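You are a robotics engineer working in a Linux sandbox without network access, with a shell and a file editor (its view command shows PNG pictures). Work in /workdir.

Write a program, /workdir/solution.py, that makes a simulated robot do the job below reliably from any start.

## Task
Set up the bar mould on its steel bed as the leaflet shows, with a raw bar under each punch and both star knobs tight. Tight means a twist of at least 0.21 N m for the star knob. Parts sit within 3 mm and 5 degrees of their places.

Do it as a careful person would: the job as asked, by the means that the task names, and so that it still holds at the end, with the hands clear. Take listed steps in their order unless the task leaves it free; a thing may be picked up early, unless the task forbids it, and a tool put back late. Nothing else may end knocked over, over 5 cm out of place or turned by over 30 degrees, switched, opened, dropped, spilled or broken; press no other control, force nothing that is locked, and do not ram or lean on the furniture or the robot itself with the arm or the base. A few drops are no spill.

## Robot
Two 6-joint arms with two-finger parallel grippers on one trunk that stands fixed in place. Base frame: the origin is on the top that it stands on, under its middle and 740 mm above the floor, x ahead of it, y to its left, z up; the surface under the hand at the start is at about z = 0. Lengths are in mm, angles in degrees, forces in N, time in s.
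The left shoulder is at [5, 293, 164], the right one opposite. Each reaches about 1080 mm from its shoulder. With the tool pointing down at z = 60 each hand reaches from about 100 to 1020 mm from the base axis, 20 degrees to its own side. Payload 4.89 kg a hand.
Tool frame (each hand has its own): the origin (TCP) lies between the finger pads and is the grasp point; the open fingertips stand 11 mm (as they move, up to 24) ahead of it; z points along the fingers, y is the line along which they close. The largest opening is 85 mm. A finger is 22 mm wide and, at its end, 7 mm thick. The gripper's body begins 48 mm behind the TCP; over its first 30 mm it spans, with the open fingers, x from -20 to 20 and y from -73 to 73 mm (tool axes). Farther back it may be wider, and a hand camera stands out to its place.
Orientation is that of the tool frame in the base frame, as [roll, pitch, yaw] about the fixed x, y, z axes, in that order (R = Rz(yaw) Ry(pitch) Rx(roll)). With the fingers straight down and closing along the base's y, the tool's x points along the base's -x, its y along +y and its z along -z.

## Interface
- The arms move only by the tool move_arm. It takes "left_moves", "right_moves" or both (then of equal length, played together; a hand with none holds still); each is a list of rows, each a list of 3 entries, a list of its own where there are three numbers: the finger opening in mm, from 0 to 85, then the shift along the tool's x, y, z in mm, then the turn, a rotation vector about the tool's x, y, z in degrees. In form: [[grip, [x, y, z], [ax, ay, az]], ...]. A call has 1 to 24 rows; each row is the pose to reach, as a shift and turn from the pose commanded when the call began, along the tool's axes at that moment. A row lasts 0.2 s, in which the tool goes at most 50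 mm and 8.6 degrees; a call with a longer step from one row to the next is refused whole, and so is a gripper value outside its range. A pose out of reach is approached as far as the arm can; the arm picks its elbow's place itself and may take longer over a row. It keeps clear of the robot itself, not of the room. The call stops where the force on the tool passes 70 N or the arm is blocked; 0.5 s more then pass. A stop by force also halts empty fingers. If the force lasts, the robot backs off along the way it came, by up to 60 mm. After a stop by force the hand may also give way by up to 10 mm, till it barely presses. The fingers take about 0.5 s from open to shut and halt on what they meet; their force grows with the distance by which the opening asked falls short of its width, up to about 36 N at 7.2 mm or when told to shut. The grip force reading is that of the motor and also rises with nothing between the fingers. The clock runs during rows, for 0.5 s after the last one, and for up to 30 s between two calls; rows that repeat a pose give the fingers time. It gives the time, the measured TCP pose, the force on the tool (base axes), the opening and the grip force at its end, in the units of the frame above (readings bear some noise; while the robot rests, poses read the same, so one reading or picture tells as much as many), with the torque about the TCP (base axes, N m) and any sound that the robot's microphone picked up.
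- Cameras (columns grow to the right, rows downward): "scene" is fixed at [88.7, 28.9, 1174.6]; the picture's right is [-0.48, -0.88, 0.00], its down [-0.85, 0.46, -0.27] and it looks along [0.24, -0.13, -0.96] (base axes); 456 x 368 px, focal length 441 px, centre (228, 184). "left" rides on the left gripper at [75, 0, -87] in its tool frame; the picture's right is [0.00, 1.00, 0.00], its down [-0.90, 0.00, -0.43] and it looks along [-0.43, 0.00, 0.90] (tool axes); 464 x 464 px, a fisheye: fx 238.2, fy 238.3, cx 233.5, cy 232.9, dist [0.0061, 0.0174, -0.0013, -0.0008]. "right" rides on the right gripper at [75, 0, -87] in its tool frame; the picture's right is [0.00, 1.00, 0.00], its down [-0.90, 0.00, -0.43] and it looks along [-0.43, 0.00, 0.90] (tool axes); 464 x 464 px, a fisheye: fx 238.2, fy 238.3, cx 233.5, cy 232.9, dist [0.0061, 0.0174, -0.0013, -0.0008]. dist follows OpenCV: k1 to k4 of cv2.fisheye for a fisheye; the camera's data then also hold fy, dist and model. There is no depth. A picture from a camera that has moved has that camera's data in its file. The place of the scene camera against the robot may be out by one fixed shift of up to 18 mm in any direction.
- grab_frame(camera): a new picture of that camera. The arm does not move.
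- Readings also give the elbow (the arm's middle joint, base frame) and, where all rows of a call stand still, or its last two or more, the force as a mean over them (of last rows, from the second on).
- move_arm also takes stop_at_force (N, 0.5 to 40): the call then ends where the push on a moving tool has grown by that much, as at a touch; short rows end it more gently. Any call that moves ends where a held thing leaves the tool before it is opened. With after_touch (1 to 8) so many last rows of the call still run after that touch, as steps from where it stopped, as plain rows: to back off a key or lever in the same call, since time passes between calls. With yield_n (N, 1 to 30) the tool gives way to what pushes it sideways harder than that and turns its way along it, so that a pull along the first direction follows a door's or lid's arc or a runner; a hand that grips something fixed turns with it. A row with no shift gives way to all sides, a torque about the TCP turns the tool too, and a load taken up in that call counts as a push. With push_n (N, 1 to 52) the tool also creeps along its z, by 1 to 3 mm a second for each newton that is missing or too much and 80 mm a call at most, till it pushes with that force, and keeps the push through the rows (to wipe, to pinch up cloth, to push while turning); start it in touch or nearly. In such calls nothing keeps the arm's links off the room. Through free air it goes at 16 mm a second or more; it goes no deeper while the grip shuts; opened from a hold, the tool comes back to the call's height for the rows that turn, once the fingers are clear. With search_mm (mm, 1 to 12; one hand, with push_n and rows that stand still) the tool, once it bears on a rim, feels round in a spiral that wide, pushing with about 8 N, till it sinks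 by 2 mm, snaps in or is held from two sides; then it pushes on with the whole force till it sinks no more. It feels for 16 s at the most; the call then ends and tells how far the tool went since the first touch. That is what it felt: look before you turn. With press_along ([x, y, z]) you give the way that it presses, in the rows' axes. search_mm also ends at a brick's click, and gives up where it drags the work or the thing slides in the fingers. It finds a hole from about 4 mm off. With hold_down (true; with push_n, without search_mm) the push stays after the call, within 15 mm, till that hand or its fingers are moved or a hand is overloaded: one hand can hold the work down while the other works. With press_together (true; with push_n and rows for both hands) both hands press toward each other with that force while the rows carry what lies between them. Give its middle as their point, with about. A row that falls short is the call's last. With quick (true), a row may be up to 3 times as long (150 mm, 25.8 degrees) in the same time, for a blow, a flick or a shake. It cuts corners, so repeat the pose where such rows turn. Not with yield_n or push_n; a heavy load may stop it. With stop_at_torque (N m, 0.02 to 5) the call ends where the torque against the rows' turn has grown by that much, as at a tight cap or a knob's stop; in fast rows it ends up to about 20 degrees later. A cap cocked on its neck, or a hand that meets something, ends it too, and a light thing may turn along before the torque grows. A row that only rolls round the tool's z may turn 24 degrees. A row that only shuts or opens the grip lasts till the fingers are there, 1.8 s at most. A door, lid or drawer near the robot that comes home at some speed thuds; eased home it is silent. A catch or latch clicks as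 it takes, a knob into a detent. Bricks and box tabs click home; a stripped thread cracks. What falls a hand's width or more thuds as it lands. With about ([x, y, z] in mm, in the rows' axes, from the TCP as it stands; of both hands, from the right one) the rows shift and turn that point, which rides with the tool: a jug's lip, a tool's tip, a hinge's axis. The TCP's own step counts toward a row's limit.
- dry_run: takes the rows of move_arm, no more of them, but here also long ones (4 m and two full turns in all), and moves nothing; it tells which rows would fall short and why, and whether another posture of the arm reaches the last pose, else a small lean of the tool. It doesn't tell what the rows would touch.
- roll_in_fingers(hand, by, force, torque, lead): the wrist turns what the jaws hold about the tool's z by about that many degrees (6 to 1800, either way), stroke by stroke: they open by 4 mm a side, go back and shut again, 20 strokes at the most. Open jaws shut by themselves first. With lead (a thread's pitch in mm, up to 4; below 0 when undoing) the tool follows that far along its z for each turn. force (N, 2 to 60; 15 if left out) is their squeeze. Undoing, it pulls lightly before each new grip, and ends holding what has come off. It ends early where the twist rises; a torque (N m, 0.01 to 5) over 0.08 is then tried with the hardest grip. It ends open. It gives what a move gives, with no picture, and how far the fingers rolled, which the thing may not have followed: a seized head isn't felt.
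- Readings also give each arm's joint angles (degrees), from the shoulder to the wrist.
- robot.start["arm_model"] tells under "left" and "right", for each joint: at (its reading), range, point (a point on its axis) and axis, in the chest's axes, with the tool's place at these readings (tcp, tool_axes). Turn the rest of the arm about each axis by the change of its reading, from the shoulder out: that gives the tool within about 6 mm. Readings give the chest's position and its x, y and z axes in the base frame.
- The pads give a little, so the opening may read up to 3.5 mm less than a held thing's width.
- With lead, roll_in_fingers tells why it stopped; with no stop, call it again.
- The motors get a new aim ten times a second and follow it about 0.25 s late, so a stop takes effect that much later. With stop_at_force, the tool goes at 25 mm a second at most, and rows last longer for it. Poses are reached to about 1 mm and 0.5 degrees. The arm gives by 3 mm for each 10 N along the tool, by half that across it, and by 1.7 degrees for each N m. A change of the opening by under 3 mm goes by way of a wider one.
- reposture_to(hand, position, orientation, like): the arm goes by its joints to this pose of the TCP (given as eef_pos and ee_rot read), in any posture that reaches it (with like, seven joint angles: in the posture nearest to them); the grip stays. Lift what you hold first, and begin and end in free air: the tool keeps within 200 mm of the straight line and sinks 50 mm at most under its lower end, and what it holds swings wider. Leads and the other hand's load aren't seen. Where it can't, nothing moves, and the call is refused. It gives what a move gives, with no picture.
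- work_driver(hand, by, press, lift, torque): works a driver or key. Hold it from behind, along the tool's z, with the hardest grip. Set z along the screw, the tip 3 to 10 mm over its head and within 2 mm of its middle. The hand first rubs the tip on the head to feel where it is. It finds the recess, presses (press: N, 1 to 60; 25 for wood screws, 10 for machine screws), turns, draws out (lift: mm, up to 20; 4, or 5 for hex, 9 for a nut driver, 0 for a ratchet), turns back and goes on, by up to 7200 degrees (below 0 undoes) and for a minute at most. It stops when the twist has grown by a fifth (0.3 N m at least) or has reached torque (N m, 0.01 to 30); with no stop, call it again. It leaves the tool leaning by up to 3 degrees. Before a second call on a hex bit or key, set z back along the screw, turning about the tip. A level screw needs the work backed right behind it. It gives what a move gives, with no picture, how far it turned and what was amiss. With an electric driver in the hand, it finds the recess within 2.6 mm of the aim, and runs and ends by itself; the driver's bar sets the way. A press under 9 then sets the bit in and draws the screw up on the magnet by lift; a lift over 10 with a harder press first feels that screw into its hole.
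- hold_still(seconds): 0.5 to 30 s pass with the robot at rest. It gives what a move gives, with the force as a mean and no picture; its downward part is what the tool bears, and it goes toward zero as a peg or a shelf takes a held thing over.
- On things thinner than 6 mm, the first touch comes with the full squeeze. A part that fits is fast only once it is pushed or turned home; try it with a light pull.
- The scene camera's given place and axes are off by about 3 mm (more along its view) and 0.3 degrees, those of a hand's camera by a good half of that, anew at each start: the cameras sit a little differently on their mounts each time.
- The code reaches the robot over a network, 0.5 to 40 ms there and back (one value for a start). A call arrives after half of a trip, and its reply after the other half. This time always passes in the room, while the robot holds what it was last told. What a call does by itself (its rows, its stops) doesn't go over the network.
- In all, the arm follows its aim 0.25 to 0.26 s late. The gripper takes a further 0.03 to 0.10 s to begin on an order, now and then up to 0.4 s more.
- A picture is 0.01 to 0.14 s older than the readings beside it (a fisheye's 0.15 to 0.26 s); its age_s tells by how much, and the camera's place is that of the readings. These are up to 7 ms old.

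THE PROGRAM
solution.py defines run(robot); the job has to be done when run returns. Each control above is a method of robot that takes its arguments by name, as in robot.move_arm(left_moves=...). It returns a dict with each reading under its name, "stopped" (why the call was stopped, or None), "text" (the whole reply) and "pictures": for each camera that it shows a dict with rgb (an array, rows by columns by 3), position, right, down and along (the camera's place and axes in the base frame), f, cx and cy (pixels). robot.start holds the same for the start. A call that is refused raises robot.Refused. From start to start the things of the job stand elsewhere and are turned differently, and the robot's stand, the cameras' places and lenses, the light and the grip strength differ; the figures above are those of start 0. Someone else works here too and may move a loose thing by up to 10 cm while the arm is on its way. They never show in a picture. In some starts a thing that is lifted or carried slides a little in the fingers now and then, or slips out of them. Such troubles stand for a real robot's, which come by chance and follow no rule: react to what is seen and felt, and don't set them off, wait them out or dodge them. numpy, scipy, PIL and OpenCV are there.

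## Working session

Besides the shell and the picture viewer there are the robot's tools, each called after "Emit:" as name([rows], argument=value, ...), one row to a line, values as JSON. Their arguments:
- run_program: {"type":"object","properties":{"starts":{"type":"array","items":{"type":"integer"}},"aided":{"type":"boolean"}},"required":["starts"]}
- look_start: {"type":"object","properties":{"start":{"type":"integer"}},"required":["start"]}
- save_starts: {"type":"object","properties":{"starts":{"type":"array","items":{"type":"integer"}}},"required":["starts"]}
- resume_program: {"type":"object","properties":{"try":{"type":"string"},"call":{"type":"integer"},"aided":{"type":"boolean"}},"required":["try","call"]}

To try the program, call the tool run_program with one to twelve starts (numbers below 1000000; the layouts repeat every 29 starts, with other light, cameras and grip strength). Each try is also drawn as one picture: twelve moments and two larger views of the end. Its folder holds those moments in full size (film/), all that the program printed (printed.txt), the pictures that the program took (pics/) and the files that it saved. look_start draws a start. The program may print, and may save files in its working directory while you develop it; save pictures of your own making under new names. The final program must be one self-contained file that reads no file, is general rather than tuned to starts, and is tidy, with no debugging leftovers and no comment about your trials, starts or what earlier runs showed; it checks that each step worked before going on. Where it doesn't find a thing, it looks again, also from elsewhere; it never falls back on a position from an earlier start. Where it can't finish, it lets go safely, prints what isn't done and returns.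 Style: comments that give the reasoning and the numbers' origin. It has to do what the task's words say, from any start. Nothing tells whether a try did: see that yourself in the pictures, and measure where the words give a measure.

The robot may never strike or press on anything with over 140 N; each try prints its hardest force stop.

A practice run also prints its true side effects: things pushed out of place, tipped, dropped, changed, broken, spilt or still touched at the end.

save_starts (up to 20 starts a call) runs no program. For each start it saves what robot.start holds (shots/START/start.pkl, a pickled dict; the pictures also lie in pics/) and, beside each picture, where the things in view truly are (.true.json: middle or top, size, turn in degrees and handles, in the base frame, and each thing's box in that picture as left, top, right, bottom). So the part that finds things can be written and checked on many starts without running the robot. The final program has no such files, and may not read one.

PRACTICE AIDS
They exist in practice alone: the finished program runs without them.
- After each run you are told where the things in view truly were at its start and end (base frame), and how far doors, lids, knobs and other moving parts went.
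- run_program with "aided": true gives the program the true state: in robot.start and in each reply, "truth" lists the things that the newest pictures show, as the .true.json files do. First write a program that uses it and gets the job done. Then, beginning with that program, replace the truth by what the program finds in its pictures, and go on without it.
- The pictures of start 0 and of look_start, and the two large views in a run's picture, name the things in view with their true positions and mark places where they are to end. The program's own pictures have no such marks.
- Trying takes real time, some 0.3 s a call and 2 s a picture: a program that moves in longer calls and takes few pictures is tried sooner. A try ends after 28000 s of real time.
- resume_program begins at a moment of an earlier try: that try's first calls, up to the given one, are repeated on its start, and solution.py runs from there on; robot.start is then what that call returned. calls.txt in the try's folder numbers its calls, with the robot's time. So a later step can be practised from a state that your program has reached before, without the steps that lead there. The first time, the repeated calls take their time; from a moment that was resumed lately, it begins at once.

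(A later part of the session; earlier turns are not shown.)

View /workdir/v/last.png

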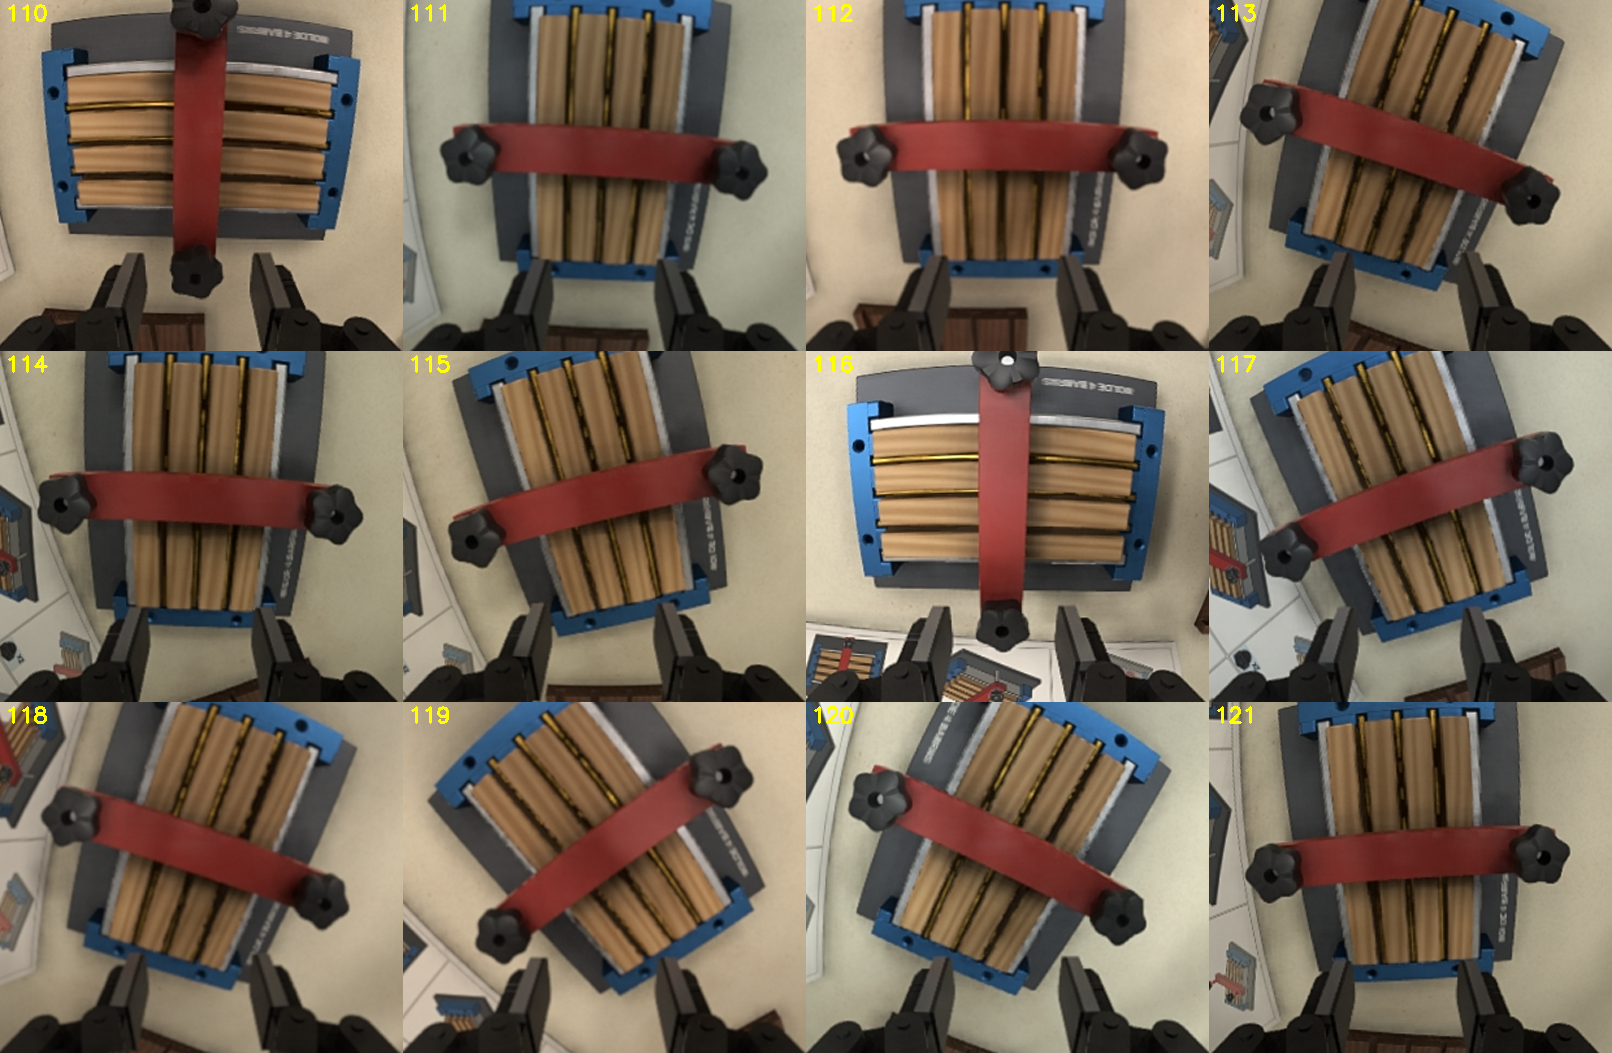

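```bash
cd /workdir && cat last.py; ls; ls -d tries/*055* 2>/dev/null | head -20
```

```text
import sys,glob,cv2,numpy as np,re
ims=[]
for r in sorted(glob.glob(f'runs/{sys.argv[1]}_start*'),key=lambda r:int(r.split('start')[1])):
    f=sorted(glob.glob(r+'/pics/*.png'),key=lambda f:int(re.findall(r'(\d+)_\w+\.png',f)[0]))[-1]
    im=cv2.imread(f)[60:330,80:390]; im=cv2.resize(im,None,fx=1.3,fy=1.3,interpolation=cv2.INTER_CUBIC)
    cv2.putText(im,r.split('start')[1],(5,20),0,0.7,(0,255,255),2); ims.append(im)
while len(ims)%4: ims.append(0*ims[0])
cv2.imwrite('v/last.png',np.vstack([np.hstack(ims[i:i+4]) for i in range(0,len(ims),4)]))
__pycache__
base.py
build.sh
cal0.py
col.py
crop.py
dev.py
drop.py
e.py
ed.py
ev.pkl
ev.py
ex.py
exp.py
f.sh
fake.py
final.py
final_039.py
final_045.py
final_053.py
kd.py
kd2.py
kl.sh
knobs.pkl
last.py
lay.py
leaf.pkl
leaf2.pkl
lg.sh
meas.py
mkdrop.py
mkres.py
mkres2.py
nf.py
off.py
off2.py
own.py
pics
prof.pkl
res.py
res2.py
res82.py
res90.py
runs
seq.py
shots
sol.py
solution.py
src
src_029
src_033
src_039
src_043
src_045
src_051
src_053
start0
sv.py
t1.py
t10.py
t11.py
t12.py
t13.py
t14.py
t15.py
t16.py
t17.py
t18.py
t19.py
t2.py
t20.py
t21.py
t22.py
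t23.py
t24.py
t25.py
t26.py
t27.py
t28.py
t29.py
t3.py
t30.py
t31.py
t32.py
t33.py
t34.py
t35.py
t36.py
t37.py
t38.py
t39.py
t4.py
t40.py
t5.py
t6.py
t6u.py
t7.py
t8.py
t9.py
v
vt.py
x1.py
x2.py
x3.py
zoom.py
```

```bash
cd /workdir && ls runs/055_start110 && for r in runs/053_start* runs/055_start*; do echo "== $r"; cat $r/printed.txt | cut -c1-200; done; python3 -c "import ast;ast.parse(open('solution.py').read());print('ok')"; grep -nE "open\(|imread|imwrite|pickle|truth" solution.py | head
```

```text
calls.txt
film
film.png
pics
printed.txt
solution.py
== runs/053_start100
The mould is set up; its knobs withstand 0.29 and 0.62 N m.
== runs/053_start101
Setback: the fingers missed the punch
The mould is set up; its knobs withstand 0.30 and 0.42 N m.
== runs/053_start102
Setback: the star knob needs another grip
The mould is set up; its knobs withstand 0.47 and 0.59 N m.
== runs/053_start103
The mould is set up; its knobs withstand 0.35 and 0.45 N m.
== runs/053_start104
Setback: the side wall slid in the fingers
The mould is set up; its knobs withstand 0.51 and 0.40 N m.
== runs/053_start105
Setback: the punch is not where it was seen
The mould is set up; its knobs withstand 0.41 and 0.45 N m.
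== runs/053_start106
The mould is set up; its knobs withstand 0.30 and 0.45 N m.
== runs/053_start107
Setback: the brass divider slid in the fingers
The mould is set up; its knobs withstand 0.39 and 0.47 N m.
== runs/053_start108
Setback: the brass divider slipped out of the fingers
Setback: no side wall was found within reach
Setback: no side wall was found within reach
The mould is set up; its knobs withstand 0.47 and 0.43 N m.
== runs/053_start109
Setback: the star knob needs another grip
The mould is set up; its knobs withstand 0.36 and 0.67 N m.
== runs/053_start98
The mould is set up; its knobs withstand 0.41 and 0.46 N m.
== runs/053_start99
The mould is set up; its knobs withstand 0.40 and 0.42 N m.
== runs/055_start110
The mould is set up; its knobs withstand 0.50 and 0.49 N m.
== runs/055_start111
Setback: the fingers missed the side wall
Setback: the side wall slipped out of the fingers
The mould is set up; its knobs withstand 0.39 and 0.53 N m.
== runs/055_start112
The mould is set up; its knobs withstand 0.45 and 0.39 N m.
== runs/055_start113
The mould is set up; its knobs withstand 0.42 and 0.49 N m.
== runs/055_start114
Setback: the brass divider slipped out of the fingers
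Setback: the fingers missed the star knob
The mould is set up; its knobs withstand 0.40 and 0.44 N m.
== runs/055_start115
The mould is set up; its knobs withstand 0.41 and 0.49 N m.
== runs/055_start116
The mould is set up; its knobs withstand 0.59 and 0.40 N m.
== runs/055_start117
The mould is set up; its knobs withstand 0.40 and 0.34 N m.
== runs/055_start118
Setback: the brass divider slipped out of the fingers
Setback: the star knob needs another grip
The mould is set up; its knobs withstand 0.41 and 0.49 N m.
== runs/055_start119
Setback: the end block slipped out of the fingers
Setback: the punch slipped out of the fingers
Setback: the clamp bar slipped out of the fingers
The mould is set up; its knobs withstand 0.35 and 0.60 N m.
== runs/055_start120
Setback: the fingers missed the end block
The mould is set up; its knobs withstand 0.41 and 0.45 N m.
== runs/055_start121
Setback: the raw bar needs another grip
The mould is set up; its knobs withstand 0.44 and 0.67 N m.
ok
```

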